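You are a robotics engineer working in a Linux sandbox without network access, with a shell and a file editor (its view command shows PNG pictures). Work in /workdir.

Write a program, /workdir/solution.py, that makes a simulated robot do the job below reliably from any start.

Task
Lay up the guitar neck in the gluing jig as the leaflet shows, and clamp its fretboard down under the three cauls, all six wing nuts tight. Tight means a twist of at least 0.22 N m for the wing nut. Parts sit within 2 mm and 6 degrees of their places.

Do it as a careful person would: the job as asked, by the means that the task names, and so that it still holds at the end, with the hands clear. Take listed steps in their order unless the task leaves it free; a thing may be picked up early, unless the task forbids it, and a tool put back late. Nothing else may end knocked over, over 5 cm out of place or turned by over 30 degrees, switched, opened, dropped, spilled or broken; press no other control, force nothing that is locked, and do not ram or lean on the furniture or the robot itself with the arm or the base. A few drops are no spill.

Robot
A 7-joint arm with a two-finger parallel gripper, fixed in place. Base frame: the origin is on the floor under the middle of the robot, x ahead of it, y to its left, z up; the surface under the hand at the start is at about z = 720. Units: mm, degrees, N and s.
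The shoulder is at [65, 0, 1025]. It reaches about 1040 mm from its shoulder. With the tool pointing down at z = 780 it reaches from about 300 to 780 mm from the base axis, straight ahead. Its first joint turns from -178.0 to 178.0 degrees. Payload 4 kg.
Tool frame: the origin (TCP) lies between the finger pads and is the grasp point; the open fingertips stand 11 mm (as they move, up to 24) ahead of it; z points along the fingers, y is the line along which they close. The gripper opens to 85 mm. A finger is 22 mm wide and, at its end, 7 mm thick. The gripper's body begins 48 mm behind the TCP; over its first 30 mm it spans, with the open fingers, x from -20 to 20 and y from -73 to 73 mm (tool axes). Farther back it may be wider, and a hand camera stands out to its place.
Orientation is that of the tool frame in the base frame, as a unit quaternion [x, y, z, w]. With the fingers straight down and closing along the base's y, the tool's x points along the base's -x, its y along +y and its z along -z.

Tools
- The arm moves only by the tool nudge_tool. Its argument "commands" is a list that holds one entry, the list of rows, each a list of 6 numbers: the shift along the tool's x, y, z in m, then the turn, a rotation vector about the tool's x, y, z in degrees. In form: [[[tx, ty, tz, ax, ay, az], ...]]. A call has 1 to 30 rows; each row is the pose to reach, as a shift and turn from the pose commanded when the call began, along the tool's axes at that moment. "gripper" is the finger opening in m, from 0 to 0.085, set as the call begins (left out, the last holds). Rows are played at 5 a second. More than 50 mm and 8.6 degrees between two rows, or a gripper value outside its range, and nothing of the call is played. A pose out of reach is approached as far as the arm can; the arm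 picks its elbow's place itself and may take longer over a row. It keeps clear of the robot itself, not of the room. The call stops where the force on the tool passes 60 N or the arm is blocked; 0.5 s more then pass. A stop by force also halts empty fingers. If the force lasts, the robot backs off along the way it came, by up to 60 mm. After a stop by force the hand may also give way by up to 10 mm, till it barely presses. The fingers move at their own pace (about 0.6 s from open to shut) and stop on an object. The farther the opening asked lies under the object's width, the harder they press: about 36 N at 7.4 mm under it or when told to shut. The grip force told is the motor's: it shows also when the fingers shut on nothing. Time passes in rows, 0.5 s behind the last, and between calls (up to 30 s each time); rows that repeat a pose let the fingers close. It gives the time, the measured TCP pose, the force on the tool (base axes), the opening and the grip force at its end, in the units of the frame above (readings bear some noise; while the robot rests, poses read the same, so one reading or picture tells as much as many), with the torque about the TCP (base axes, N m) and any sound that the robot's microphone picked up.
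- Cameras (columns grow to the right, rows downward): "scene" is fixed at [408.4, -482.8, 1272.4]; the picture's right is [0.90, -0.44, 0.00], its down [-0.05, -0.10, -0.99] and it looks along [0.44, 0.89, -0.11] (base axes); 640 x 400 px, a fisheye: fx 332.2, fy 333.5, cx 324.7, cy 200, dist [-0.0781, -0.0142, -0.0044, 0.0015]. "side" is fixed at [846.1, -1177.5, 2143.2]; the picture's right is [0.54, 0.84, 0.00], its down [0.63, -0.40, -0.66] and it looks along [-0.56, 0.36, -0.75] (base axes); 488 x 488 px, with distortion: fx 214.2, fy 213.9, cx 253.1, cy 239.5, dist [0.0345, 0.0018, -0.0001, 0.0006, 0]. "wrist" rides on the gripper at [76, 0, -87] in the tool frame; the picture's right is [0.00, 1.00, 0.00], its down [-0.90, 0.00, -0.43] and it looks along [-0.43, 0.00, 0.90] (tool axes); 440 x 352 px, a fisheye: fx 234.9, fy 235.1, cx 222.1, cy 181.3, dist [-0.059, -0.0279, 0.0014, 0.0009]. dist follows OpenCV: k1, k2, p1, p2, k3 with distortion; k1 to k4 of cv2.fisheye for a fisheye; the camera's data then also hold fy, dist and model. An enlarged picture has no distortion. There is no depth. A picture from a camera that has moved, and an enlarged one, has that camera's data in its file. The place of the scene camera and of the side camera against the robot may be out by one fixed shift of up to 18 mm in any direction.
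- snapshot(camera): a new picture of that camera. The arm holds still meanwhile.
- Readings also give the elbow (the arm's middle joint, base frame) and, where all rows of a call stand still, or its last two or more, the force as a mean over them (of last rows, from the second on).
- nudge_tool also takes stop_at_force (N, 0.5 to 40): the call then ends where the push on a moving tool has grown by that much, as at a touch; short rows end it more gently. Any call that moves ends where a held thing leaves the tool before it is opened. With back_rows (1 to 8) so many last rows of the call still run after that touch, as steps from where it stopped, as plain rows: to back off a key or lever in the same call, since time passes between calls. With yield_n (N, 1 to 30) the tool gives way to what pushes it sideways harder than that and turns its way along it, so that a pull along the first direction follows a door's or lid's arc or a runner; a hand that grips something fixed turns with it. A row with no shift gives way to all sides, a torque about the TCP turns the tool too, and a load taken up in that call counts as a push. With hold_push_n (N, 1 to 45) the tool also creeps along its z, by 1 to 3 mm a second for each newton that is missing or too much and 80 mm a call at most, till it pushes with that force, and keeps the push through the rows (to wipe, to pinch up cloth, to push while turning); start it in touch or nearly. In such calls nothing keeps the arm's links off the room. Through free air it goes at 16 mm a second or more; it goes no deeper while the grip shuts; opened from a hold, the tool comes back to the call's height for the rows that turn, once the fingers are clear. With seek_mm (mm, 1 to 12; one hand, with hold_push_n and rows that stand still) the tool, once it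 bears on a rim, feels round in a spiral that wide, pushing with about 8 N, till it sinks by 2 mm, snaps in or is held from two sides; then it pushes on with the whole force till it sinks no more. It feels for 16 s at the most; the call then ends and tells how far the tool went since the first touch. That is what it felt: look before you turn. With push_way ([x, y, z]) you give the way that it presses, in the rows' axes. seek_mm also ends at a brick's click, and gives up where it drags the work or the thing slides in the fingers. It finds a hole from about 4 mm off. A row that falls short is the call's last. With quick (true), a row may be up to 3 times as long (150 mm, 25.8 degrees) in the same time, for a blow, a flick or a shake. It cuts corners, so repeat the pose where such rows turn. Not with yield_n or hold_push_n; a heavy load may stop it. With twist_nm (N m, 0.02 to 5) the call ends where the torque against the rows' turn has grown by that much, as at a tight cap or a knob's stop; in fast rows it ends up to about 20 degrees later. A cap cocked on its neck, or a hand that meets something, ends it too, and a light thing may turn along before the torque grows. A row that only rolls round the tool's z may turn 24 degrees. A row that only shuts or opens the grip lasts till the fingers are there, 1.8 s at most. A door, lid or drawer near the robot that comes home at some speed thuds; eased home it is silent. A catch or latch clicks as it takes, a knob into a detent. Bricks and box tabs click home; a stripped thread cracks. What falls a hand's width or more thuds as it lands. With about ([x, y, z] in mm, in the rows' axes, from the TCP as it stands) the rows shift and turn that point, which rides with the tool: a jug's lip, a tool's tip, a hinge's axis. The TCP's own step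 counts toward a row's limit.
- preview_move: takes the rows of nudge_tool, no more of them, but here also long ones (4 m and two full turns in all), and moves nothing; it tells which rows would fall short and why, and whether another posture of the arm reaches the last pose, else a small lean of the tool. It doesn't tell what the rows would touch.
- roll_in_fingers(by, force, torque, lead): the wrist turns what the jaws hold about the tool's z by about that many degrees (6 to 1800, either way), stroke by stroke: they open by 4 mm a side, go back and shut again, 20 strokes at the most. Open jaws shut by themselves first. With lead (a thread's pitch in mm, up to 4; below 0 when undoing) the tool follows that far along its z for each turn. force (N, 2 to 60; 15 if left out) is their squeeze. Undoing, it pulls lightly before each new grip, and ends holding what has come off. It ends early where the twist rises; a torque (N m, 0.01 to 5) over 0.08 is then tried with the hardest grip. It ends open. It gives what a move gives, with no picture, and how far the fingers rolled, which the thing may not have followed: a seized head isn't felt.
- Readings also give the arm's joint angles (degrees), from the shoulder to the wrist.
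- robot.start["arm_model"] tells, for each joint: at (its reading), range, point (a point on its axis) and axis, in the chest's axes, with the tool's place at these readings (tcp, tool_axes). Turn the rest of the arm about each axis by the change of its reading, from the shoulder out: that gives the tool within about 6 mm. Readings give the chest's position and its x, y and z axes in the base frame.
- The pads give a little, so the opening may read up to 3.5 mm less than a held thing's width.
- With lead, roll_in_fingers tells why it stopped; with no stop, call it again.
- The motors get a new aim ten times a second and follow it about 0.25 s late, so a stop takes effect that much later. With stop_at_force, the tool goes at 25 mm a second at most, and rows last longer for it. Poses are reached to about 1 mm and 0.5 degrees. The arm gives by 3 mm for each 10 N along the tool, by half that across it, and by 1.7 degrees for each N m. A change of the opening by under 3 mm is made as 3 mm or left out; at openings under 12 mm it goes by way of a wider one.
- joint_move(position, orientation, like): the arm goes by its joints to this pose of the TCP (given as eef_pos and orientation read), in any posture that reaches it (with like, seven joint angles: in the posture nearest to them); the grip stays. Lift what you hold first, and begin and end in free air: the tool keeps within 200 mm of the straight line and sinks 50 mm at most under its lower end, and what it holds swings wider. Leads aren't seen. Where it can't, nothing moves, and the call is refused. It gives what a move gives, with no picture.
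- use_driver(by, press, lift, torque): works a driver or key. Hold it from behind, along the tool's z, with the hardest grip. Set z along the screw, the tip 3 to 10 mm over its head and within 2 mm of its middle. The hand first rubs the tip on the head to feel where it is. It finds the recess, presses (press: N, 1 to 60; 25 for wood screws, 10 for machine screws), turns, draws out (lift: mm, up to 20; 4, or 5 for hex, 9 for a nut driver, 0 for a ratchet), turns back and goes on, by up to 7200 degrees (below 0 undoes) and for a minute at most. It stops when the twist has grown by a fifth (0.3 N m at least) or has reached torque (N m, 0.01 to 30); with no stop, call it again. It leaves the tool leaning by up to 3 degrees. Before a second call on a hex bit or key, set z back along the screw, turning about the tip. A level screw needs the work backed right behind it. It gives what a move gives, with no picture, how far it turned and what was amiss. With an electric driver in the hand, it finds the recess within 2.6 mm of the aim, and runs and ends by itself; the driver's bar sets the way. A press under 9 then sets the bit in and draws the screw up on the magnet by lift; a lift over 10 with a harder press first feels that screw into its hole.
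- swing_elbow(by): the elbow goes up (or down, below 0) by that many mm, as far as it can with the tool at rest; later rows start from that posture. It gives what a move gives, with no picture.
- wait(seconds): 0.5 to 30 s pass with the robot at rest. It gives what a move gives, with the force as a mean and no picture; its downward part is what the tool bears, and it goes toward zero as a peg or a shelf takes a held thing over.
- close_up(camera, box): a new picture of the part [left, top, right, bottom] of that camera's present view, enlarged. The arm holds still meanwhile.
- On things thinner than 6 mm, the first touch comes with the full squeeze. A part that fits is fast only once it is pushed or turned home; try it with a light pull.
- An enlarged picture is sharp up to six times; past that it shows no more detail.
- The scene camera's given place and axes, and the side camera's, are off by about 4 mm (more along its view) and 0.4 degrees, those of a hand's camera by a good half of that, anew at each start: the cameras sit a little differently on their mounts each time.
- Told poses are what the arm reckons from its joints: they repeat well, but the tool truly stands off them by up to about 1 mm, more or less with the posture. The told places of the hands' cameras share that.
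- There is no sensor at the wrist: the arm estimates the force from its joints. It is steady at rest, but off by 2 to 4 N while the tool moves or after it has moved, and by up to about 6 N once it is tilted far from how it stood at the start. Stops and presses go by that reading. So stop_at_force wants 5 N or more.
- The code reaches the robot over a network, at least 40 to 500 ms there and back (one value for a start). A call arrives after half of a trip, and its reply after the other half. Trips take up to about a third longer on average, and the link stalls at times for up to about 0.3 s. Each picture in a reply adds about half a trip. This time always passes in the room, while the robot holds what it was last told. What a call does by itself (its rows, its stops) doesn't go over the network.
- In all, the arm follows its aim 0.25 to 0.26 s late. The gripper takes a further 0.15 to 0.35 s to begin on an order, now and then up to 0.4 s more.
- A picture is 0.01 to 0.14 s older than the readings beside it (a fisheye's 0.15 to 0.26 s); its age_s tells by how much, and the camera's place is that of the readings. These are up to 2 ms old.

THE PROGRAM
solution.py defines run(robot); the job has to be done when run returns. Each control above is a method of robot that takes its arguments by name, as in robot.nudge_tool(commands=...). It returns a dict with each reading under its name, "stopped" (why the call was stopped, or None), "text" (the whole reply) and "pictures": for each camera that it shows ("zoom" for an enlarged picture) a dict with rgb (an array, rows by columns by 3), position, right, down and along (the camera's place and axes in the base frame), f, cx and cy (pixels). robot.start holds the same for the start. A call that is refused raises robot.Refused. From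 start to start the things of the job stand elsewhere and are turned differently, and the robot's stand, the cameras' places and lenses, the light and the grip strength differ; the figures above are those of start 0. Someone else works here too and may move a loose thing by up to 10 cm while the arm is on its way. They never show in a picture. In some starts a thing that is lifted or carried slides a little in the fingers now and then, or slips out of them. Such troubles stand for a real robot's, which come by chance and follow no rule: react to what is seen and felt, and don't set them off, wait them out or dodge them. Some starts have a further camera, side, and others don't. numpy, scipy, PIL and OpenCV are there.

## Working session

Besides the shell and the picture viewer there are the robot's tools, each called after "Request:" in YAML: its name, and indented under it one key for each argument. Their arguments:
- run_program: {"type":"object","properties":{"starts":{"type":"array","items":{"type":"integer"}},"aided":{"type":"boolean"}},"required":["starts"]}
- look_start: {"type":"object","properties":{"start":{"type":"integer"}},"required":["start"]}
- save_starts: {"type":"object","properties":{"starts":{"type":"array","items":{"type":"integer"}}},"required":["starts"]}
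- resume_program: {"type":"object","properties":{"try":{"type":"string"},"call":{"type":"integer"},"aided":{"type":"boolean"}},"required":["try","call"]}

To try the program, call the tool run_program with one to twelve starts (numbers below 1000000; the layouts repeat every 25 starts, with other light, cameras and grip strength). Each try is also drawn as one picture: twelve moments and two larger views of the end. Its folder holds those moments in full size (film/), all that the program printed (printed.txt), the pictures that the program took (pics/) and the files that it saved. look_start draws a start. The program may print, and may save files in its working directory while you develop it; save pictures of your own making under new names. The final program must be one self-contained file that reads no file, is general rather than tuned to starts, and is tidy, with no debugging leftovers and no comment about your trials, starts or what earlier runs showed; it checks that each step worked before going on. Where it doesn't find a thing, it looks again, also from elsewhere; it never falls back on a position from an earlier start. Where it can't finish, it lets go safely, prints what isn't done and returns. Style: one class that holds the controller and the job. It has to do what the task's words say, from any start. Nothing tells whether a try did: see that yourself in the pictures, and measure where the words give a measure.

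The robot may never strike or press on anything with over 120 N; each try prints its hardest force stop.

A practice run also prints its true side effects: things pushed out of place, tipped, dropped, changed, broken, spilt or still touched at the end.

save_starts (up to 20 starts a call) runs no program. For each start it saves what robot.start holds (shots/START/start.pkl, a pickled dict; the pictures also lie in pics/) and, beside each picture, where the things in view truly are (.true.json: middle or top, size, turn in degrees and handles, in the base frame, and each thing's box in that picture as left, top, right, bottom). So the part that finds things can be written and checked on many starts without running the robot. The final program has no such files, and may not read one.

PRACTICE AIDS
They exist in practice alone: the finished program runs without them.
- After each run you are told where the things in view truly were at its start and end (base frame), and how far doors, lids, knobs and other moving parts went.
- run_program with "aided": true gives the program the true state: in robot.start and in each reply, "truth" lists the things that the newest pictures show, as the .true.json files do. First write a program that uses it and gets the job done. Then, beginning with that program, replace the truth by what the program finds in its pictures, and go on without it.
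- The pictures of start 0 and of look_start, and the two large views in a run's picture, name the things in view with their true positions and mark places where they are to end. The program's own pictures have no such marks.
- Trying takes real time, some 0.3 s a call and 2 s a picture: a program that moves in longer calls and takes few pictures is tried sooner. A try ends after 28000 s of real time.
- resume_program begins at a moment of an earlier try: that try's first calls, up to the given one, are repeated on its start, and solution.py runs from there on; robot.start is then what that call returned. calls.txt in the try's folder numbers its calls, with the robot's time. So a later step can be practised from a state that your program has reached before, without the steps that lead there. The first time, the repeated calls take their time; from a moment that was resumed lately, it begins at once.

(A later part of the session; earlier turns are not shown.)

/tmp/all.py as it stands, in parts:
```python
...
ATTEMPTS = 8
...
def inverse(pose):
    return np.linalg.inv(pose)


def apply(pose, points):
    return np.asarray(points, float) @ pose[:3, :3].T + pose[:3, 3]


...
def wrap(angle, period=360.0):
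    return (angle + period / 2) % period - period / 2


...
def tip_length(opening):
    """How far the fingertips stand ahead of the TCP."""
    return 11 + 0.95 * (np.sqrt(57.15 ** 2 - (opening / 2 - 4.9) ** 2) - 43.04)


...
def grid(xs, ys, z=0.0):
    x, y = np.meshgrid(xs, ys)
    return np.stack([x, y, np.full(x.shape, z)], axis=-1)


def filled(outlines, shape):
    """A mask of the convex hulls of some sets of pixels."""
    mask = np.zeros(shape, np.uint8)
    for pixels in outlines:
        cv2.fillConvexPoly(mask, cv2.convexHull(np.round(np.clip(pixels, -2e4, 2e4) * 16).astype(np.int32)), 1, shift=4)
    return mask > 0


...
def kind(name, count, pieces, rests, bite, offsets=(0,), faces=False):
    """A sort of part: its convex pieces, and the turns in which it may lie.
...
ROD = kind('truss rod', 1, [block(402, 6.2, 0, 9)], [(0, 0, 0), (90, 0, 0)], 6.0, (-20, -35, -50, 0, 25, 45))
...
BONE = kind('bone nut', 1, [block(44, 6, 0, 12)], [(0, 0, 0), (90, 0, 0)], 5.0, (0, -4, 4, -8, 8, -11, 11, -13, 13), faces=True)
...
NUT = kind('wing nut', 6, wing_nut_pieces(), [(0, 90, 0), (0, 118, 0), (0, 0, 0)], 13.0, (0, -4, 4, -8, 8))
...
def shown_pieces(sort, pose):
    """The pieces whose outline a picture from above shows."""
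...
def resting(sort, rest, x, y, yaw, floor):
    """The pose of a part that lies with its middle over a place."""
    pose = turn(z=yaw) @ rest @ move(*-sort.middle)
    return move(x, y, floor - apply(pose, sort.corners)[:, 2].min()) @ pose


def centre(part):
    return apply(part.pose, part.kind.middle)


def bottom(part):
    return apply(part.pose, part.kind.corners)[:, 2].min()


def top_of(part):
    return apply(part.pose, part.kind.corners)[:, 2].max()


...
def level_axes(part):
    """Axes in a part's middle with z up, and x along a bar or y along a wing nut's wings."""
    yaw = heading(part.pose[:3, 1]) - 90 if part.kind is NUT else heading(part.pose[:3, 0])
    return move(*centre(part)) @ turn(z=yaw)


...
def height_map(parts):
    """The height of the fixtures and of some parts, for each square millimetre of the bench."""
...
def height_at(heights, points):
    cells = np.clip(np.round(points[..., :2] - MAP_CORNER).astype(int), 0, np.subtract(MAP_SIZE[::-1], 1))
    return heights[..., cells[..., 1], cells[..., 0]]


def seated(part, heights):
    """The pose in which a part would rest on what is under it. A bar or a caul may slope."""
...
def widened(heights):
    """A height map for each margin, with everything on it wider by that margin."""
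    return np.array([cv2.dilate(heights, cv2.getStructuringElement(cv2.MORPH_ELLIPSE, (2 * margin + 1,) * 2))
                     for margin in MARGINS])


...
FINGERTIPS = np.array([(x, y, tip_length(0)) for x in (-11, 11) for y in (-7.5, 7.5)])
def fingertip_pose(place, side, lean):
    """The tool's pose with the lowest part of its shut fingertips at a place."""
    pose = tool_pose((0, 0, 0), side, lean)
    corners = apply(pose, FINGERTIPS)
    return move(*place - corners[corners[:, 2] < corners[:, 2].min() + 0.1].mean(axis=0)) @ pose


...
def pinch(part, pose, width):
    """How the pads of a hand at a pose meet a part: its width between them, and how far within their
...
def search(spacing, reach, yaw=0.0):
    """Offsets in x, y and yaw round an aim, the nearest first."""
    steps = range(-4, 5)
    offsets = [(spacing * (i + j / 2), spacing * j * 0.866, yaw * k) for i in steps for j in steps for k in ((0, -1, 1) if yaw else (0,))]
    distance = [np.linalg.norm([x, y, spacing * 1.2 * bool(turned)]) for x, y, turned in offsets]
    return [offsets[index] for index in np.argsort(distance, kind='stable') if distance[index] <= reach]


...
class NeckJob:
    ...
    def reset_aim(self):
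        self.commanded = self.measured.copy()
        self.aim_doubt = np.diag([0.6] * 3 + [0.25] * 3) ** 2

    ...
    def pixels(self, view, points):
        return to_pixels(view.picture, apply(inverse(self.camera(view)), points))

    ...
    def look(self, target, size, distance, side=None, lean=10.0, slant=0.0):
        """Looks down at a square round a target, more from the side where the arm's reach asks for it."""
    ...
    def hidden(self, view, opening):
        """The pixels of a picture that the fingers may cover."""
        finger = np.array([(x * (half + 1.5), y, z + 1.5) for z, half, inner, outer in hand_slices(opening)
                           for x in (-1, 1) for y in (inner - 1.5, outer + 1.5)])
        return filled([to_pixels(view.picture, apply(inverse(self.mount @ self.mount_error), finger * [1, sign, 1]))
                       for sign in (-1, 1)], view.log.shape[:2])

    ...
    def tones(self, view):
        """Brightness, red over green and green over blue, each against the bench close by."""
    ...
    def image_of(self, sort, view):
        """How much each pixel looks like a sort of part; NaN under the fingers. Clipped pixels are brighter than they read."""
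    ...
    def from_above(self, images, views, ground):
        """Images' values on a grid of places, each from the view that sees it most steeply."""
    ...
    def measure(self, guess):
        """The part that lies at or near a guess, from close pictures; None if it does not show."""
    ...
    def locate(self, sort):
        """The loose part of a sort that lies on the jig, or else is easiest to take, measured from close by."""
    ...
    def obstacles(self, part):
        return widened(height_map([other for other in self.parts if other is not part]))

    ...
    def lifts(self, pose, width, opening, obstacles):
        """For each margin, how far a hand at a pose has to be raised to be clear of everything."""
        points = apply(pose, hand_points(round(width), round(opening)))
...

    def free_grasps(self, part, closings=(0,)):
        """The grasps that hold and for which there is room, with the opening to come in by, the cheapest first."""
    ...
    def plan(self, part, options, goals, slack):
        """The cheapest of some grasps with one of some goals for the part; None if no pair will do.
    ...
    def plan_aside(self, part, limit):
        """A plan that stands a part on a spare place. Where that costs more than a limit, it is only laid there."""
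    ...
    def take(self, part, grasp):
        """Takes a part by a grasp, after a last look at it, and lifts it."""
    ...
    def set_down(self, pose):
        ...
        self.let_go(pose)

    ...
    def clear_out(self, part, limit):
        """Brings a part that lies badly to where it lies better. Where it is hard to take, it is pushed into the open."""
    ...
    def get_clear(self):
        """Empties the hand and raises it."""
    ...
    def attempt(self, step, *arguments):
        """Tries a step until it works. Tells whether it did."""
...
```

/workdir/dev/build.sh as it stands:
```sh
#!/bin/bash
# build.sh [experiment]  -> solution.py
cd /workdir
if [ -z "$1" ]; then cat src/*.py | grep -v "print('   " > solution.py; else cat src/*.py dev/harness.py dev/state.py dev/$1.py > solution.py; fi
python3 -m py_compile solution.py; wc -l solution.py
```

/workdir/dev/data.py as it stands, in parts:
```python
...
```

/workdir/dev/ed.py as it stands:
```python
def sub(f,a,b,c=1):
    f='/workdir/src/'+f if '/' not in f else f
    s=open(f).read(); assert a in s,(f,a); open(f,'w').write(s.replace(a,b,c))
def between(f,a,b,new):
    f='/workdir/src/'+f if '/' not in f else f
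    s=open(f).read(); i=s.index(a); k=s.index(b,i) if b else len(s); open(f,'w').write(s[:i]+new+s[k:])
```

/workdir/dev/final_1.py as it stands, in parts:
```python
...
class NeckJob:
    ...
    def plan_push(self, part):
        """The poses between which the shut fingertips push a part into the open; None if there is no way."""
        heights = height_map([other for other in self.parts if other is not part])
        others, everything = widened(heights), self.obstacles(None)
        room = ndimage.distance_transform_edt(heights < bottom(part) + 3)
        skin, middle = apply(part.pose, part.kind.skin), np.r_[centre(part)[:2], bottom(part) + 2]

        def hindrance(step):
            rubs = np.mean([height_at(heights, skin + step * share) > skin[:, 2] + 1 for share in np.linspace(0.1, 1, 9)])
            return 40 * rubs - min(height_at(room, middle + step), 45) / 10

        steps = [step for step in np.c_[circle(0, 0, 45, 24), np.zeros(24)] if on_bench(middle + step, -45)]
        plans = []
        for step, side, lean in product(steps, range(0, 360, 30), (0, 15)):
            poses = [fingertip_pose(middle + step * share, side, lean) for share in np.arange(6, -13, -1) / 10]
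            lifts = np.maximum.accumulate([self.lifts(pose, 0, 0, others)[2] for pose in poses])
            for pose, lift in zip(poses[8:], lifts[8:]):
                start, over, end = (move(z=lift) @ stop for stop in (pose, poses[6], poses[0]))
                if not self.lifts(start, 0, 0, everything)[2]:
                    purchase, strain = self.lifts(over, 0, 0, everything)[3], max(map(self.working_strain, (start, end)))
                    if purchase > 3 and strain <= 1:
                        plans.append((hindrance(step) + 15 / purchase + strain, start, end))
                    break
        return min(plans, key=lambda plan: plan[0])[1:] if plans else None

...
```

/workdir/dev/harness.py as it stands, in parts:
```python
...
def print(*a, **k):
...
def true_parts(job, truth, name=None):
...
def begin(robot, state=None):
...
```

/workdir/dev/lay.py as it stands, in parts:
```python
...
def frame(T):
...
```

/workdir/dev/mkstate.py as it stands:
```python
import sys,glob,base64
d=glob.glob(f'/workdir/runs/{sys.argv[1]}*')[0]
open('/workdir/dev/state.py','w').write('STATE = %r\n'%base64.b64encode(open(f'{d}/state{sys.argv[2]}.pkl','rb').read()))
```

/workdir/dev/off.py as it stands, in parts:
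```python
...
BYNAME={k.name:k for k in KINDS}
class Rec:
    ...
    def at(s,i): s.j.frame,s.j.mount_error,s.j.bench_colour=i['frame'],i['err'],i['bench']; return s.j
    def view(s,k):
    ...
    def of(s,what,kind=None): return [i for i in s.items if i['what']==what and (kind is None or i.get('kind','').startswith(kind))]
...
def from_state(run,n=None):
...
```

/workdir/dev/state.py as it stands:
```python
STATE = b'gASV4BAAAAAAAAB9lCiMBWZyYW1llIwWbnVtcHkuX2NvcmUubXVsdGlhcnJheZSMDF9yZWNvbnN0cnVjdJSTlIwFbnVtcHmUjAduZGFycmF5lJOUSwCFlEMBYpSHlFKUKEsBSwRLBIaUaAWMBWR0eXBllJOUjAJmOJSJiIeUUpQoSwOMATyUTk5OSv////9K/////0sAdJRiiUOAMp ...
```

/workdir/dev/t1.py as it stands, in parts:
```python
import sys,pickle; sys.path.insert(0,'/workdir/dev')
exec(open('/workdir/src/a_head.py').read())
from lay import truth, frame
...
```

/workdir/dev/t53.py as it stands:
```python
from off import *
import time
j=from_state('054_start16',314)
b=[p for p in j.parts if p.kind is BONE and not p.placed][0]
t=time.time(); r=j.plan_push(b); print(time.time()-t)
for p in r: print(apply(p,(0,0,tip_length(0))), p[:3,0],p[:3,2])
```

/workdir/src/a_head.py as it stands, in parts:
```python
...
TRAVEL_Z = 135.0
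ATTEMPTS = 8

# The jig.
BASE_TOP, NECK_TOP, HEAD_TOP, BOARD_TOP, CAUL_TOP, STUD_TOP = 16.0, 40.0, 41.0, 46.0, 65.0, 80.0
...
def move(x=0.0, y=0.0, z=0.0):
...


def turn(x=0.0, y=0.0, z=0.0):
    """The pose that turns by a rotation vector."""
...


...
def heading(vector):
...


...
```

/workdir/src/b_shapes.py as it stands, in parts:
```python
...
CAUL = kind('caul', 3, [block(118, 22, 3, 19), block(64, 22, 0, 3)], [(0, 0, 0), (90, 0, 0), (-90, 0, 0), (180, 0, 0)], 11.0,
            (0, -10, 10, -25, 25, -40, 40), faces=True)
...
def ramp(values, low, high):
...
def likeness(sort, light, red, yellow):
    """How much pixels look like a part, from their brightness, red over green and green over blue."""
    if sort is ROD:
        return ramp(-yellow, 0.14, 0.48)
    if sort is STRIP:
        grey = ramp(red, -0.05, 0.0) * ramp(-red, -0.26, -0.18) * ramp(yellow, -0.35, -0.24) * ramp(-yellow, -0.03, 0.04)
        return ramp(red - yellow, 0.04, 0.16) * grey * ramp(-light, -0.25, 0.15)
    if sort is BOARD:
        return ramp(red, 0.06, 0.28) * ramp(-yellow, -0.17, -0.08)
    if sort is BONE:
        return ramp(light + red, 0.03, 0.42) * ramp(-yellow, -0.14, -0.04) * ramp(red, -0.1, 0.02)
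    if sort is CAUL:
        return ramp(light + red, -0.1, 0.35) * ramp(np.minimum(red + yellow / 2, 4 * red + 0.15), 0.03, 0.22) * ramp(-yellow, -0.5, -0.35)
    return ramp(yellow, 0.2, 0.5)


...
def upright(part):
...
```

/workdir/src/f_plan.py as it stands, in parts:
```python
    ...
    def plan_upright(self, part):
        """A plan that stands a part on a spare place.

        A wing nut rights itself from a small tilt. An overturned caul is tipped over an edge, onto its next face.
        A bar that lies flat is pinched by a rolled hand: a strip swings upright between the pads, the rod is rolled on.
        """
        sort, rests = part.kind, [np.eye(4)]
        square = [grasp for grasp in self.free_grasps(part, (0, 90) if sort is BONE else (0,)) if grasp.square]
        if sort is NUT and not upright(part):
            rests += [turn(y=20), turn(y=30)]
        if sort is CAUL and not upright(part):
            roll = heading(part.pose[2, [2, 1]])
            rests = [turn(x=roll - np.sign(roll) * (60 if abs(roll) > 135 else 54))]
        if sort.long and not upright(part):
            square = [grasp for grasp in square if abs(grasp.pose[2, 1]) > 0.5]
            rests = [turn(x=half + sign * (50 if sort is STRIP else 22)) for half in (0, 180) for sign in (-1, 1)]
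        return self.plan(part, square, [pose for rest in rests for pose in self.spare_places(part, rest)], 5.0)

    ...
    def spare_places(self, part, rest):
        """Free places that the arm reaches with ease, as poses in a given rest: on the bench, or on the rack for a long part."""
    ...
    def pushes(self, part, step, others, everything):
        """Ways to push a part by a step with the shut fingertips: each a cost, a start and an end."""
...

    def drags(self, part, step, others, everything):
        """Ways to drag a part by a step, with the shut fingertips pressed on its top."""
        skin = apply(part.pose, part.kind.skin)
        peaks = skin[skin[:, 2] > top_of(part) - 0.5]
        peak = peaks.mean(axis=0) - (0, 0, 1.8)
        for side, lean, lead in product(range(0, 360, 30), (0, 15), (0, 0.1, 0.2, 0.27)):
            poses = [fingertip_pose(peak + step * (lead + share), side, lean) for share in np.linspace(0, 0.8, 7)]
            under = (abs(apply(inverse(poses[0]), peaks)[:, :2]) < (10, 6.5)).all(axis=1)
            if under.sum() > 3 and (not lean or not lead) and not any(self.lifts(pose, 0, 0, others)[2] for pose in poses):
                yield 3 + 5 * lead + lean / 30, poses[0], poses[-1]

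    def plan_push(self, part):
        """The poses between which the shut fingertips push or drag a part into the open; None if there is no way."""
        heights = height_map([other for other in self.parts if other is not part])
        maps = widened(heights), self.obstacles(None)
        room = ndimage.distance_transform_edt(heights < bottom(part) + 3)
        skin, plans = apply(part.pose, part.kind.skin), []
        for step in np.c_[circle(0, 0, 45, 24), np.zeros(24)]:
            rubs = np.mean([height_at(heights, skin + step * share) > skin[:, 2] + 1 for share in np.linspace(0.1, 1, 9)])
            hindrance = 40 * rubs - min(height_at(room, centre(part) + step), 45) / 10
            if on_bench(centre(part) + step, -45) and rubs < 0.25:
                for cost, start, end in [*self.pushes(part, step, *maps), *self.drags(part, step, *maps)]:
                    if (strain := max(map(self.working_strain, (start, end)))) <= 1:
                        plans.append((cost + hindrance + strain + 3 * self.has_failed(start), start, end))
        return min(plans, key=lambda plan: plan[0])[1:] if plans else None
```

View /tmp/a.png

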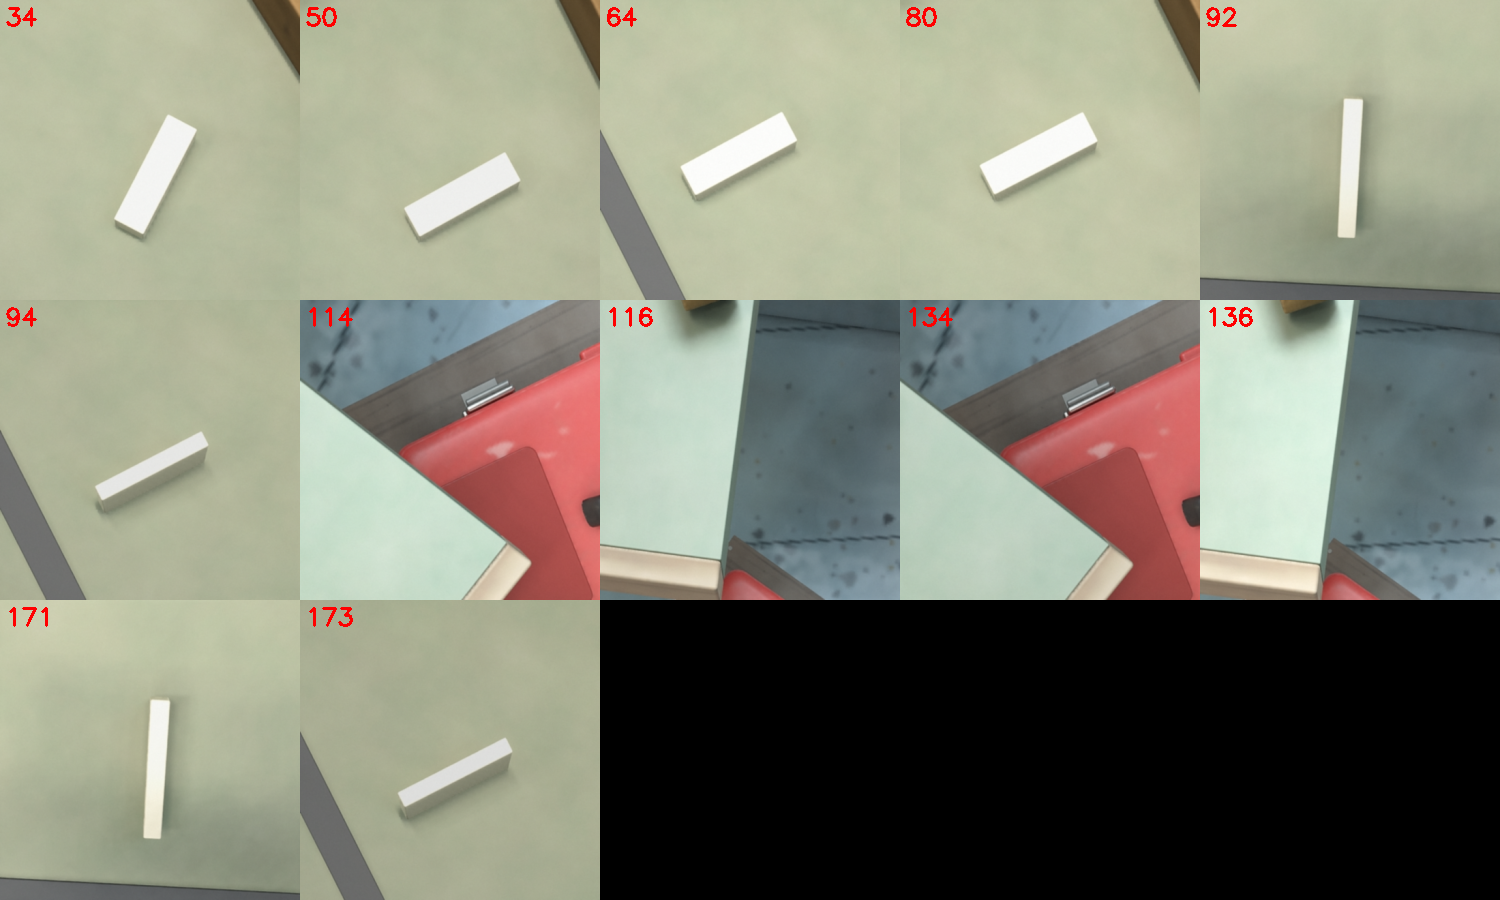

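```bash
cd /workdir/dev; cat > t54.py <<'E'
from off import *
R=Rec('055_start16'); ims=[]
for i in R.of('spot','bone'):
    if len(i['views'])<8: continue
    j=R.at(i); V=[R.view(k) for k in i['views']]; j.parts=[]
    print(i['call'],[(centre(SimpleNamespace(kind=BONE,pose=p)).round().tolist(),round(float(s),2)) for p,s in i['found']])
    ground=grid(np.arange(-300,470.),np.arange(-330,-60.),9)
    top=j.from_above([j.image_of(BONE,v) for v in V],V,ground)
    rgb=np.dstack([j.from_above([v.picture['rgb'][...,b].astype(np.float32) for v in V],V,ground) for b in range(3)])
    ims.append(np.hstack([rgb[::-1],np.dstack([top[::-1]*255]*3)]))
cv2.imwrite('/tmp/a.png',np.vstack(ims)[...,::-1])
E
python3 t54.py
```

```text
112 [([434.0, -250.0, 6.0], 0.63), ([434.0, -291.0, 3.0], 0.6), ([-127.0, -169.0, 6.0], 0.59), ([379.0, -299.0, 6.0], 0.52)]
132 [([434.0, -249.0, 6.0], 0.62), ([434.0, -291.0, 3.0], 0.61), ([387.0, -300.0, 6.0], 0.55), ([434.0, -274.0, 6.0], 0.51)]
165 [([434.0, -240.0, 6.0], 0.62), ([-127.0, -169.0, 6.0], 0.56), ([434.0, -280.0, 3.0], 0.54), ([405.0, -299.0, 6.0], 0.53)][ WARN:0@3.710] global loadsave.cpp:1063 imwrite_ Unsupported depth image for selected encoder is fallbacked to CV_8U.
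```

View /tmp/a.png

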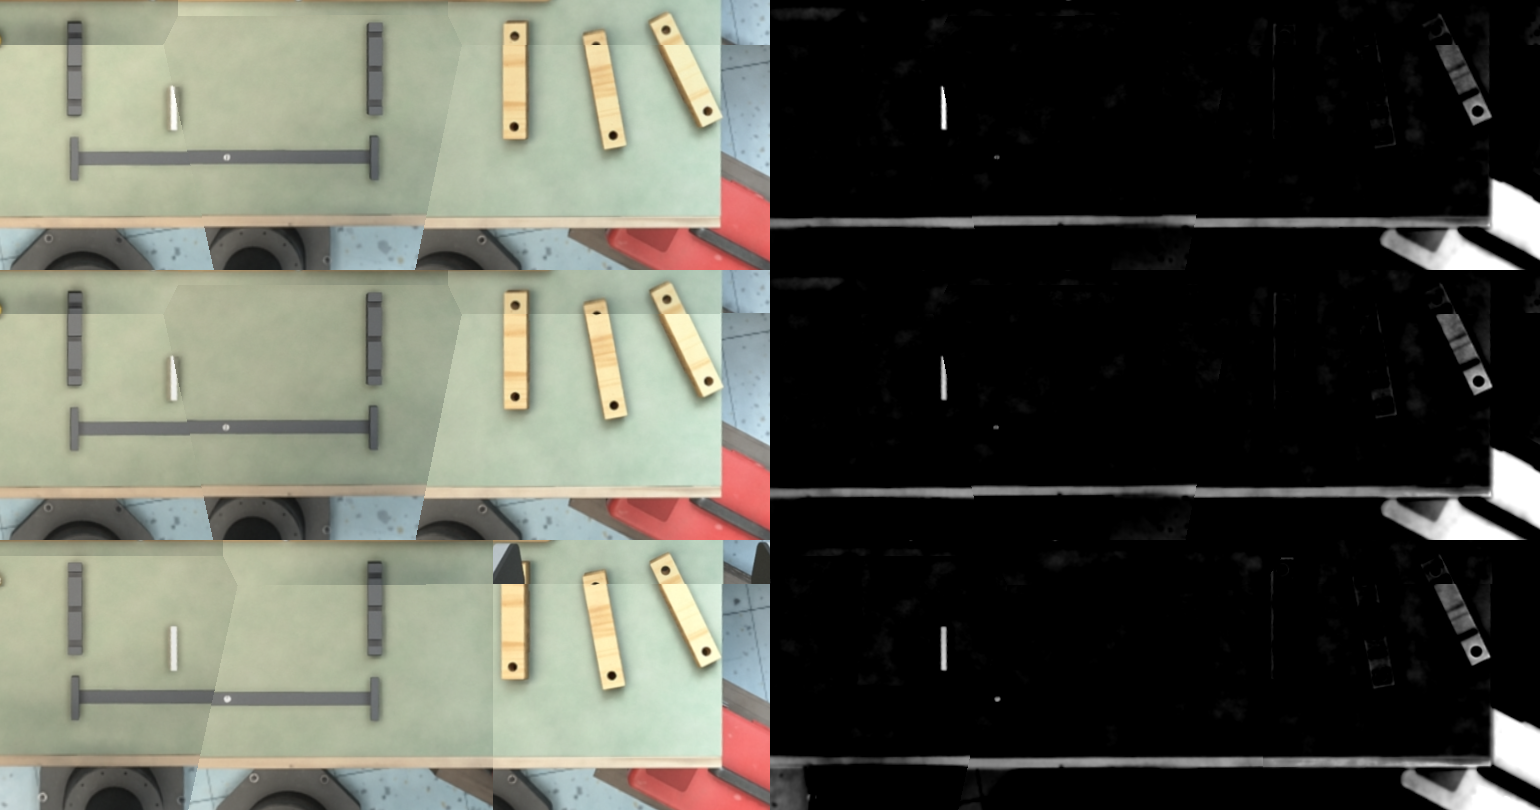

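```bash
cd /workdir/dev; python3 - <<'E'
from off import *
for run in ('055_start16','054_start15','054_start18','054_start47','054_start39','036_start50','036_start55','027_start30'):
    R=Rec(run); i=[i for i in R.of('settle','bone') if i['share']>0.8][0]; j=R.at(i); v=R.view(i['views'][0]); j.image_of(BONE,v)
    m=filled([j.pixels(v,apply(i['result'],p)) for p in shown_pieces(BONE,i['result'])],v.hidden.shape)
    print(run,[np.percentile(t[m],[10,50,90]).round(2).tolist() for t in v.tones])
R=Rec('055_start16'); i=[i for i in R.of('view') if i['call']==114][0]; j=R.at(i); v=R.view(i['id']); j.image_of(BONE,v); m=v.tones[1]>0.3
print([np.percentile(t[m],[2,10,50,90]).round(2).tolist() for t in v.tones])
# the righting plans
i=[i for i in R.of('settle','bone') if i['call']==34][0]; j=from_state('054_start16',156); b=[p for p in j.parts if p.kind is BONE][0]; b.pose=i['result']; b.pose=seated(b,height_map([]))
pl=j.plan_aside(b,5); g=pl.grasp; print(g.closing,g.offset,g.pose[:3,2],pl.cost,g.cost); print('in hand',apply(inverse(g.pose)@b.pose,BONE.corners).round(1), tip_length(44))
pose=pl.goal@inverse(b.pose)@g.pose; print(pose[:3,2], j.lifts(pose,44,53,j.obstacles(b)))
E
```

```text
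055_start16 [[0.19, 0.43, 0.48], [0.01, 0.02, 0.04], [-0.14, -0.11, -0.05]]
054_start15 [[0.18, 0.2, 0.23], [0.11, 0.11, 0.12], [-0.08, -0.08, -0.07]]
054_start18 [[0.17, 0.23, 0.28], [0.05, 0.05, 0.07], [-0.17, -0.16, -0.1]]
054_start47 [[0.43, 0.56, 0.6], [0.09, 0.1, 0.11], [-0.05, -0.04, -0.04]]
054_start39 [[0.24, 0.31, 0.34], [0.07, 0.08, 0.09], [-0.07, -0.07, -0.04]]
036_start50 [[-0.09, 0.14, 0.17], [0.16, 0.18, 0.18], [0.01, 0.02, 0.04]]
036_start55 [[0.3, 0.46, 0.48], [0.08, 0.1, 0.1], [-0.06, -0.05, -0.04]]
027_start30 [[0.16, 0.26, 0.27], [0.07, 0.09, 0.09], [-0.12, -0.11, -0.08]]
[[-0.84, -0.76, -0.51, -0.34], [0.48, 0.68, 0.78, 0.82], [-0.09, -0.08, -0.06, -0.04]]
90 -4 [ 0.56  0.32 -0.77] 3.924414159270274 2.672186500082385
in hand [[ -2.1 -22.   29.9]
 [ -2.1  22.   29.9]
 [  1.8  22.   25.3]
 [  1.8 -22.   25.3]
 [-11.3 -22.   22.2]
 [-11.3  22.   22.2]
 [ -7.4  22.   17.6]
 [ -7.4 -22.   17.6]] 21.91716896266241
[-0.77  0.   -0.64] [4.85 4.85 4.85 4.85]
```

```bash
cd /workdir/dev; python3 - <<'E'
from ed import *
sub('b_shapes.py',"ramp(-yellow, -0.14, -0.04) * ramp(red, -0.1, 0.02)","ramp(-yellow, -0.14, -0.04) * ramp(red, -0.1, 0.02) * ramp(-red, -0.5, -0.35)")
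sub('f_plan.py',"        A wing nut rights itself from a small tilt. An","        A wing nut or the bone nut rights itself from a small tilt. An")
sub('f_plan.py',"        if sort is CAUL and not upright(part):\n            roll","        if sort is BONE and not upright(part):\n            rests = [turn(x=half + sign * BONE_TILT) for half in (0, 180) for sign in (-1, 1)]\n        if sort is CAUL and not upright(part):\n            roll")
sub('f_plan.py',"for pose in self.spare_places(part, rest)], 5.0)","for pose in self.spare_places(part, rest)], BONE_SLACK if sort is BONE else 5.0)")
sub('a_head.py',"ATTEMPTS = 8\n","ATTEMPTS = 8\nBONE_TILT, BONE_SLACK = 15, 1.5\n")
E
cat > t55.py <<'E'
from off import *
import off,time
R=Rec('055_start16')
for tilt,slack in ((0,5),(8,2),(12,1.5),(15,1.5),(18,1)):
  off.BONE_TILT,off.BONE_SLACK=tilt,slack
  for c in (20,34,50):
    i=[i for i in R.of('settle','bone') if i['call']==c][-1]; j=from_state('054_start16',156); b=[p for p in j.parts if p.kind is BONE][0]; b.pose=i['result']; b.pose=seated(b,height_map([]))
    t=time.time(); pl=j.plan_upright(b)
    if not pl: print(tilt,slack,c,None); continue
    g=pl.grasp; pose=pl.goal@inverse(b.pose)@g.pose
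    print(tilt,slack,c,'off',g.offset,'lean',np.degrees(np.arccos(-g.pose[2,2])).round(),np.degrees(np.arccos(-pose[2,2])).round(),'cost',round(pl.cost,1),'depth',round(pinch(b,g.pose,44)[1],1),'drop',j.lifts(pose,44,53,j.obstacles(b))[0].round(1),round(time.time()-t,1))
E
python3 t55.py
```

```text
0 5 20 None
0 5 34 off 8 lean 30.0 60.0 cost 3.8 depth 2.5 drop 2.4 1.6
0 5 50 off 4 lean 40.0 50.0 cost 3.6 depth 3.6 drop 4.9 3.4
8 2 20 None
8 2 34 off 8 lean 20.0 62.0 cost 3.1 depth 3.2 drop 1.5 1.7
8 2 50 off 8 lean 20.0 62.0 cost 3.1 depth 3.2 drop 1.5 2.1
12 1.5 20 None
12 1.5 34 off 8 lean 20.0 58.0 cost 3.0 depth 3.2 drop 1.0 1.8
12 1.5 50 off 8 lean 30.0 48.0 cost 2.9 depth 2.5 drop 0.0 2.0
15 1.5 20 None
15 1.5 34 off 8 lean 20.0 55.0 cost 2.9 depth 3.2 drop 0.5 1.7
15 1.5 50 off 8 lean 20.0 55.0 cost 2.8 depth 3.2 drop 0.5 2.0
18 1 20 off 8 lean 10.0 62.0 cost 2.6 depth 3.8 drop 0.0 1.0
18 1 34 off 8 lean 10.0 62.0 cost 2.5 depth 3.8 drop 0.0 2.4
18 1 50 off 8 lean 10.0 62.0 cost 2.5 depth 3.8 drop 0.0 2.4
```

```bash
cd /workdir/dev; cat > exp_j.py <<'E'
def run(robot):
    spy, job, say = begin(robot, STATE); job.reset_aim()
    global BONE_TILT, BONE_SLACK
    def tr(): return [(apply(inverse(job.frame), t['centre']).round().astype(int).tolist(), t['tilt']) for t in spy.truth if 'bone' in t['name']]
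    try:
        b = job.locate(BONE)
        for _ in range(2): job.clear_out(b, 4.5); b = job.measure(b)
        for BONE_TILT, BONE_SLACK in [(18, 1)] * 3 + [(13, 1.5)] * 3 + [(21, 1)] * 2:
            if upright(b):
                pl = job.plan(b, [g for g in job.free_grasps(b, (90,)) if g.square], [p for s in (-1, 1) for p in job.spare_places(b, turn(x=s * 60))], 3)
                job.take(b, pl.grasp); job.set_down(pl.goal); b = job.measure(b)
            was = tr(); pl = job.plan_upright(b)
            if not pl: job.clear_out(b, 4.5); b = job.measure(b); print('DONE noplan'); continue
            job.take(b, pl.grasp); job.set_down(pl.goal); b = job.measure(b) or job.locate(BONE)
            print('DONE', BONE_TILT, round(np.degrees(np.arccos(-pl.grasp.pose[2, 2]))), was[0][1], '->', tr(), upright(b))
    except Exception: traceback.print_exc(file=__import__('sys').stdout)
E
./build.sh exp_j
```

```text
1889 solution.py
```

Request:
resume_program:
  try: "054_start16"
  call: 156
  aided: true

```text
start 16: the program ran to its end; ended at 857 s after 216 calls; force stops 0; side effects: none; picture: runs/056_start16/film.png
truly, at the start (base frame, mm): truss rod middle [422.0, 323.0, 733.0], turned -45.0 degrees; carbon strip middle [446.0, 347.0, 733.0], turned -45.0 degrees; carbon strip middle [470.0, 371.0, 733.0], turned -45.0 degrees; slotted fretboard middle [383.0, 283.0, 731.0], turned -45.0 degrees; bone nut middle [576.0, 305.0, 726.0], turned 43.0 degrees; cork-faced caul middle [645.0, 133.0, 729.0], turned -45.0 degrees; cork-faced caul middle [700.0, 64.0, 729.0], turned 145.0 degrees; cork-faced caul middle [770.0, 22.0, 729.0], turned 161.0 degrees; wing nut middle [272.0, 695.0, 727.0], turned -131.0 degrees; wing nut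 middle [141.0, 706.0, 727.0], turned 138.0 degrees; wing nut middle [297.0, 542.0, 727.0], turned -43.0 degrees; wing nut middle [213.0, 650.0, 727.0], turned 134.0 degrees; wing nut middle [178.0, 564.0, 728.0], turned -39.0 degrees; wing nut middle [132.0, 650.0, 727.0], turned -139.0 degrees
truly, at the end (base frame, mm): slotted fretboard middle [597.0, 381.0, 763.0], turned -45.0 degrees; bone nut middle [413.0, 381.0, 726.0], turned 135.0 degrees; cork-faced caul middle [645.0, 133.0, 729.0], turned -45.0 degrees; cork-faced caul middle [700.0, 64.0, 729.0], turned 145.0 degrees; cork-faced caul middle [770.0, 22.0, 729.0], turned 161.0 degrees; wing nut middle [272.0, 695.0, 727.0], turned -131.0 degrees; wing nut middle [141.0, 706.0, 727.0], turned 138.0 degrees; wing nut middle [297.0, 542.0, 727.0], turned -43.0 degrees; wing nut middle [213.0, 650.0, 727.0], turned 134.0 degrees; wing nut middle [178.0, 564.0, 728.0], turned -39.0 degrees; wing nut middle [132.0, 650.0, 727.0], turned -139.0 degrees; leaflet middle [708.0, 572.0, 853.0], turned -50.0 degrees
[27] DONE noplan
[41] DONE 18 10 90 -> [([-22, -131, 7], 180)] True
[70] DONE 18 10 90 -> [] True
[98] DONE 13 20 90 -> [([-23, -130, 7], 180)] True
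[126] DONE 13 20 90 -> [] True
[154] DONE 13 20 90 -> [([-23, -130, 7], 180)] True
[184] DONE 21 20 90 -> [] True
[216] DONE 21 20 90 -> [([-122, -130, 7], 0)] True
```

```bash
cd /workdir/dev; python3 - <<'E'
from ed import *
sub('a_head.py',"BONE_TILT, BONE_SLACK = 15, 1.5\n","")
sub('f_plan.py',"sign * BONE_TILT","sign * 18")
sub('f_plan.py',"BONE_SLACK if sort is BONE else 5.0","1.5 if sort is BONE else 5.0")
sub('f_plan.py',"room = ndimage.distance_transform_edt(heights < bottom(part) + 3)","room = cv2.blur(np.minimum(ndimage.distance_transform_edt(heights < bottom(part) + 3), 45), (61, 61))")
sub('f_plan.py',"""            hindrance = 40 * rubs - min(height_at(room, centre(part) + step), 45) / 10
""","""            topples = (part.kind is BONE) * abs(step @ part.pose[:3, 1]) / 45
            hindrance = 40 * rubs + 4 * topples - height_at(room, centre(part) + step) / 10
""")
E
python3 t53.py; cat > t56.py <<'E'
# synthetic coverage: a small part anywhere near fixtures
from off import *
from multiprocessing import Pool
import time
RUNS=['054_start16','054_start18','054_start39','054_start48','054_start21','054_start37']
def one(seed):
    rng=np.random.default_rng(seed); run=RUNS[seed%6]; sort=(BONE,NUT,CAUL)[seed//6%3] if len(sys.argv)<4 else BYNAME[sys.argv[3]]
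    ns=sorted(int(f.split('state')[-1][:-4]) for f in glob.glob(f'/workdir/runs/{run}/state*.pkl'))
    j=from_state(run,ns[4] if sort is BONE else ns[5] if sort is CAUL else ns[min(8,len(ns)-1)])
    part=[p for p in j.parts if p.kind is sort and not p.placed][0]; H=j.obstacles(part)
    while True:
        x=rng.uniform(*{BONE:(-260,410),NUT:(-620,100),CAUL:(0,400)}[sort]); y=rng.uniform(-290,70)
        pose=resting(sort,sort.rests[rng.integers(2) if sort is not CAUL else 0],x,y,rng.uniform(0,360),0); sk=apply(pose,sort.skin)
        if height_at(H[3],sk).max()==0 and (height_at(H[0],apply(pose@move(*sort.middle),(sort.skin-sort.middle)*1.1)).max()>0 or rng.random()<0.01): break
    part.pose=pose; chain=[]; t=time.time()
    goals={BONE:[move(-224.8,0,36.5)@turn(z=w) for w in (90,-90)],CAUL:[move(0,0,46)@turn(z=w) for w in (90,-90)],NUT:[move(0,47,72.4)@turn(z=w) for w in range(0,360,15)]}[sort]
    for moved in range(5):
        if upright(part):
            plan=j.plan(part,[g for g in j.free_grasps(part) if g.square and not g.closing and not (sort is NUT and g.offset)],goals,5 if sort is BONE else 0)
            if plan and (plan.cost<4.5 or moved): chain.append('go'); break
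        plan=j.plan_aside(part,4.5+moved); push=(not plan or plan.grasp.cost>5) and j.plan_push(part)
        if push:
            drag=apply(push[0],FINGERTIPS)[:,2].min()>top_of(part)-2.01 and apply(push[0],FINGERTIPS)[:,2].min()<top_of(part)-1.79+0.5
            chain.append('drag' if drag else 'push'); j.failed.append(push[0]); d=(push[1]-push[0])[:3,3]; part.pose=move(*d/np.linalg.norm(d)*36)@part.pose
        elif plan: chain.append('aside'); break
        else: chain.append('STUCK'); break
    else: chain.append('LOOP')
    return sort.name,run[-2:],round(x),round(y),round(heading(level_axes(SimpleNamespace(kind=sort,pose=pose))[:3,0])),round(pose[2,2],1),chain,round(time.time()-t)
with Pool(2) as P: res=P.map(one,range(int(sys.argv[1]),int(sys.argv[2])),1)
import collections
print(collections.Counter((r[0],*r[6]) for r in res))
for r in res:
    if r[6][-1] in('STUCK','LOOP') or len(r[6])>2: print(r)
E
time python3 t56.py 0 144
```

```text
4.257309436798096
[ 40.56 -74.07  10.2 ] [1. 0. 0.] [ 0. -0. -1.]
[ 15.1  -99.53  10.2 ] [1. 0. 0.] [ 0. -0. -1.]
Counter({('caul', 'go'): 48, ('wing nut', 'aside'): 47, ('bone nut', 'aside'): 28, ('bone nut', 'go'): 17, ('bone nut', 'STUCK'): 2, ('bone nut', 'push', 'go'): 1, ('wing nut', 'push', 'aside'): 1})
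('bone nut', '18', 104, 70, -173, np.float64(1.0), ['STUCK'], 13)
('bone nut', '37', 48, 70, 179, np.float64(1.0), ['STUCK'], 17)
real	8m15.590s
user	16m10.932s
sys	0m1.270s
```

```bash
cd /workdir/dev; python3 - <<'E'
from ed import *
between('f_plan.py',"    def drags(self","    def plan_push",'''    def drags(self, part, step, others):
        """Ways to drag a part by a step, with the shut fingertips pressed on its top."""
        skin = apply(part.pose, part.kind.skin)
        peaks = skin[skin[:, 2] > top_of(part) - 0.5]
        for side, lean in product(range(0, 360, 30), (0, 15)):
            centred = fingertip_pose(peaks.mean(axis=0) - (0, 0, 1.8), side, lean)
            for x, y, _ in search(4.5, 0 if lean else 9):
                start = move(x, y) @ centred
                under = (abs(apply(inverse(start), peaks)[:, :2]) < (10, 6.5)).all(axis=1)
                way = (move(*step * share) @ start for share in np.linspace(0, 0.8, 7))
                if under.sum() > 3 and not any(self.lifts(pose, 0, 0, others)[2] for pose in way):
                    yield 3 + np.hypot(x, y) / 9 + lean / 30, start, move(*step * 0.8) @ start
                    break

''')
sub('f_plan.py',"maps = widened(heights), self.obstacles(None)","others, everything = widened(heights), self.obstacles(None)")
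sub('f_plan.py',"[*self.pushes(part, step, *maps), *self.drags(part, step, *maps)]","[*self.pushes(part, step, others, everything), *self.drags(part, step, others)]")
E
python3 t53.py; cat > exp_j.py <<'E'
def run(robot):
    spy, job, say = begin(robot, STATE); job.reset_aim(); measure = job.measure
    def m(guess):
        r = measure(guess)
        print('DONE', [(apply(inverse(job.frame), t['centre']).round().astype(int).tolist(), t['tilt'], round(wrap(t['yaw']-heading(job.frame[:3,0]),180))) for t in spy.truth if guess.kind.name in t['name']], r and upright(r)); return r
    job.measure = m
    global ATTEMPTS; ATTEMPTS = 3
    try:
        print('DONE', job.attempt(job.stand_bone)); say('bone')
    except Exception: traceback.print_exc(file=__import__('sys').stdout)
E
./build.sh exp_j
```

```text
4.215811491012573
[ 46.92 -75.5   10.2 ] [0. 1. 0.] [ 0. -0. -1.]
[ 10.92 -75.5   10.2 ] [0. 1. 0.] [ 0. -0. -1.]
1886 solution.py
```

Request:
resume_program:
  try: "054_start16"
  call: 156
  aided: true

```text
start 16: the program ran to its end; ended at 418 s after 44 calls; force stops 0; side effects: none; picture: runs/057_start16/film.png
truly, at the start (base frame, mm): truss rod middle [422.0, 323.0, 733.0], turned -45.0 degrees; carbon strip middle [446.0, 347.0, 733.0], turned -45.0 degrees; carbon strip middle [470.0, 371.0, 733.0], turned -45.0 degrees; slotted fretboard middle [383.0, 283.0, 731.0], turned -45.0 degrees; bone nut middle [576.0, 305.0, 726.0], turned 43.0 degrees; cork-faced caul middle [645.0, 133.0, 729.0], turned -45.0 degrees; cork-faced caul middle [700.0, 64.0, 729.0], turned 145.0 degrees; cork-faced caul middle [770.0, 22.0, 729.0], turned 161.0 degrees; wing nut middle [272.0, 695.0, 727.0], turned -131.0 degrees; wing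 nut middle [141.0, 706.0, 727.0], turned 138.0 degrees; wing nut middle [297.0, 542.0, 727.0], turned -43.0 degrees; wing nut middle [213.0, 650.0, 727.0], turned 134.0 degrees; wing nut middle [178.0, 564.0, 728.0], turned -39.0 degrees; wing nut middle [132.0, 650.0, 727.0], turned -139.0 degrees
truly, at the end (base frame, mm): slotted fretboard middle [597.0, 380.0, 763.0], turned -45.0 degrees; bone nut middle [433.0, 545.0, 763.0], turned -44.0 degrees; cork-faced caul middle [645.0, 133.0, 729.0], turned -45.0 degrees; cork-faced caul middle [700.0, 64.0, 729.0], turned 145.0 degrees; cork-faced caul middle [770.0, 22.0, 729.0], turned 161.0 degrees; wing nut middle [272.0, 695.0, 727.0], turned -131.0 degrees; wing nut middle [141.0, 706.0, 727.0], turned 138.0 degrees; wing nut middle [297.0, 542.0, 727.0], turned -43.0 degrees; wing nut middle [213.0, 650.0, 727.0], turned 134.0 degrees; wing nut middle [178.0, 564.0, 728.0], turned -39.0 degrees; wing nut middle [132.0, 650.0, 727.0], turned -139.0 degrees; leaflet middle [708.0, 572.0, 853.0], turned -50.0 degrees
[4] DONE [([47, -68, 7], 0, 88)] True
[12] DONE [([12, -68, 7], 0, 88)] True
[26] DONE [([-24, -130, 7], 0, 90)] True
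[44] DONE True
```

```bash
cd /workdir/dev; cat > fin.py <<'E'
import sys,glob,ast,numpy as np
for d in sorted(glob.glob(f'/workdir/runs/{sys.argv[1]}_*')):
    L=[l for l in open(d+'/log.txt') if l.startswith('FINAL')]
    if not L: print(d,'none'); continue
    T=ast.literal_eval(L[0][6:]); out={}
    G={'truss ro':[(-3.3,0,35.5)],'carbon s':[(10,14,35.5),(10,-14,35.5)],'slotted ':[(7.95,0,43.5)],'bone nut':[(-224.8,0,43)],'cork-fac':[(x,0,55.5) for x in(-170,0,170)],'wing nut':[(x,y,75) for x in(-170,0,170) for y in(-47,47)]}
    for n,c,t in T:
        if n in G:
            e=min((np.array(c)-g for g in G[n]),key=np.linalg.norm); out.setdefault(n[:4],[]).append(np.r_[e,t])
    print(d[-7:],' '.join(f"{k}{len(v)} {np.array(v)[np.abs(np.array(v)[:,:3]).argmax(0),[0,1,2]].round(1).tolist()}{'' if not np.array(v)[:,3].any() else np.array(v)[:,3].astype(int).tolist()}" for k,v in out.items()).replace(', ',','))
E
python3 fin.py 054; grep -B12 -A6 "does not go into" ../runs/054_start38/log.txt | cut -c1-120
```

```text
start15 trus1 [-0.8,0.8,-0.2] carb2 [-0.7,0.2,-0.2] slot1 [-0.0,0.1,-0.2] bone1 [-0.7,0.2,0.1] cork3 [0.5,0.9,-0.4] wing6 [-0.9,1.2,0.4]
start16 trus1 [0.1,0.2,0.2] carb2 [-0.4,0.4,0.2] slot1 [0.2,0.2,0.2] bone1 [271.9,-68.4,-36.2] cork3 [214.4,-151.1,-45.5] wing6 [-374.1,-119.6,-68.0][90,90,90,90,112,90]
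start18 trus1 [-2.4,1.1,0.0] carb2 [-2.7,1.1,0.0] slot1 [-1.7,1.1,0.0] bone1 [-1.9,-0.5,0.6] cork3 [-0.7,1.5,0.1] wing6 [-1.8,1.5,0.6]
start19 trus1 [1.1,-0.6,0.1] carb2 [1.2,-0.5,0.1] slot1 [0.5,0.1,0.1] bone1 [0.5,-0.2,0.5] cork3 [1.6,-0.6,0.1] wing6 [1.1,-0.9,0.6]
start21 trus1 [0.9,-0.4,-0.3] carb2 [1.0,-0.9,-0.3] slot1 [1.0,-0.4,-0.3] bone1 [1.1,0.4,0.1] cork3 [0.7,-0.4,-0.4] wing6 [1.5,-0.7,0.3]
start37 trus1 [-0.3,1.1,-0.2] carb2 [-0.6,1.1,-0.2] slot1 [0.5,1.1,-0.2] bone1 [1.2,0.2,0.0] cork3 [-0.6,2.2,-0.5] wing6 [0.4,1.2,0.6]
start38 trus1 [-1.3,-0.0,0.2] carb2 [-0.6,0.0,0.2] slot1 [-0.5,-0.0,0.2] bone1 [-0.8,-0.0,0.4] cork3 [0.4,-1.0,0.4] wing6 [-0.6,-0.1,0.9]
start39 trus1 [-0.8,0.8,-0.3] carb2 [-1.1,0.8,-0.3] slot1 [1.0,0.8,-0.3] bone1 [0.7,0.7,0.1] cork3 [-0.1,1.8,-0.4] wing6 [-0.1,0.8,0.3]
start42 trus1 [-0.4,-0.2,-0.4] carb2 [0.4,-0.3,-0.4] slot1 [0.4,-0.9,-0.4] bone1 [0.5,-0.1,0.1] cork3 [-0.6,-1.0,-0.4] wing6 [1.2,-0.6,0.1]
start45 trus1 [-0.7,-0.6,0.1] carb2 [-1.3,-0.5,0.1] slot1 [0.0,0.1,0.1] bone1 [-0.6,0.0,0.6] cork3 [0.9,0.2,0.1] wing6 [-0.9,-0.3,0.6]
start47 trus1 [-0.1,0.2,-0.3] carb2 [0.7,-0.3,-0.3] slot1 [1.4,0.2,-0.3] bone1 [0.8,0.3,0.0][180] cork3 [-0.3,-0.5,-0.5] wing6 [1.1,-0.9,0.4]
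start48 trus1 [0.0,0.5,0.1] carb2 [-1.3,1.1,0.1] slot1 [-0.7,-0.2,0.1] bone1 [-0.5,0.3,0.7] cork3 [-0.9,-0.9,0.2] wing6 [-0.8,1.0,0.7]
   down 11.35
   down 12.05
   down 9.35
   poke 0.0 -3.1176 2.0 35.15
   down 9.95
   down 11.05
   down 9.65
   down 9.55
   down 10.45
   down 11.25
   down 9.55
   down 9.45
Trouble: the caul does not go into its place.
  [357] INHAND caul [ 5.1 13.7 10. ] tilt 28
  [383] settle caul at [ 215.2 -127.1    9. ] tilt 0 share 1.00 score 0.86
   feel 65.2
== lay_caul call 397 t=906.6
  [401] settle wing nut at [-491.2 -261.3    7.7] tilt 91 share 1.00 score 0.95
  [417] settle wing nut at [ -71.9 -167.6   11. ] tilt 74 share 0.18 score 0.10
```

```bash
cd /workdir/dev; python3 - <<'E'
from off import *
R=Rec('056_start16'); ims=[]
for i in R.of('view'):
    if i['call'] in (39,41,214,216):
        j=R.at(i); v=R.view(i['id']); im=v.picture['rgb']; t=[t for t in i['truth'] if 'bone' in t['name']]; print(i['call'],im.shape,t)
        h=im.shape[0]; c=im[h//5:-h//5,h//5:-h//5].astype(float); c=np.clip((c-120)*2,0,255).astype(np.uint8)
        ims.append(cv2.resize(c,(370,370)))
cv2.imwrite('/tmp/a.png',np.hstack(ims)[...,::-1])
E
```

```text
39 (440, 440, 3) [{'name': 'bone nut', 'centre': [483.0, 310.0, 726.0], 'size': [6.0, 44.0, 12.0], 'yaw': -45.0, 'tilt': 180, 'foot_top_z': [720.0, 732.0]}]
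41 (440, 440, 3) [{'name': 'bone nut', 'centre': [483.0, 310.0, 726.0], 'size': [6.0, 44.0, 12.0], 'yaw': -45.0, 'tilt': 180, 'foot_top_z': [720.0, 732.0]}]
216 (440, 440, 3) [{'name': 'bone nut', 'centre': [413.0, 381.0, 726.0], 'size': [6.0, 44.0, 12.0], 'yaw': 135.0, 'tilt': 0, 'foot_top_z': [720.0, 732.0]}]
```

View /tmp/a.png

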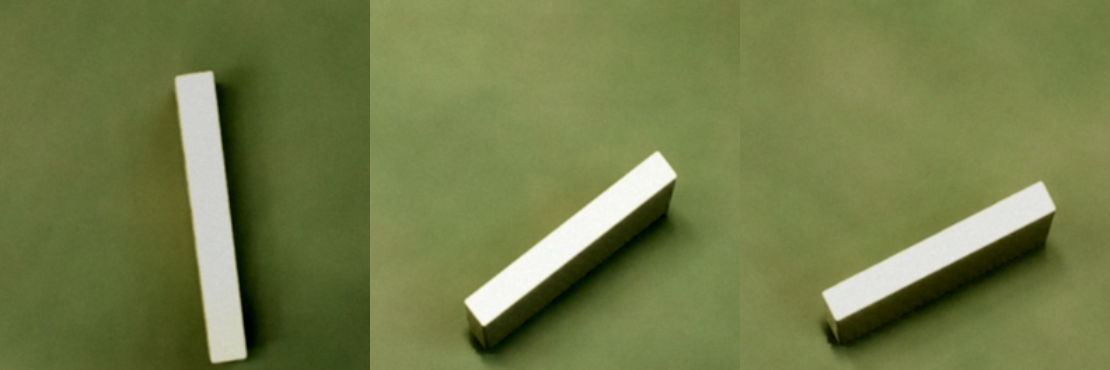

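```bash
cd /workdir/dev; sed -n 52,66p ../runs/047_start19/calls.txt | cut -c1-160; cat > exp_k.py <<'E'
def run(robot):
    spy, job, say = begin(robot, STATE); job.reset_aim(); job.astray = True; job.surveyed = False
    global ATTEMPTS; ATTEMPTS = 3
    try:
        job.get_clear()
        print('DONE', job.attempt(job.lay_bar, ROD, 5.7, 0)); say('bar')
        job.look((0, 0, 40), 300, 330); print('DONE', true_parts(job, spy.truth, 'truss rod'))
    except Exception: traceback.print_exc(file=__import__('sys').stdout)
E
python3 mkstate.py 049_start19 26; ./build.sh exp_k
```

```text
52 117.8 s close_up
53 120.3 s nudge_tool
54 121.5 s nudge_tool
55 122.9 s nudge_tool
56 126.2 s nudge_tool
57 132.4 s nudge_tool
58 134.2 s nudge_tool
59 140.7 s nudge_tool
60 141.7 s nudge_tool
61 143.1 s nudge_tool
62 146.9 s nudge_tool
63 148.9 s nudge_tool
64 150.1 s nudge_tool
65 151.2 s nudge_tool
66 152.8 s nudge_tool
1884 solution.py
```

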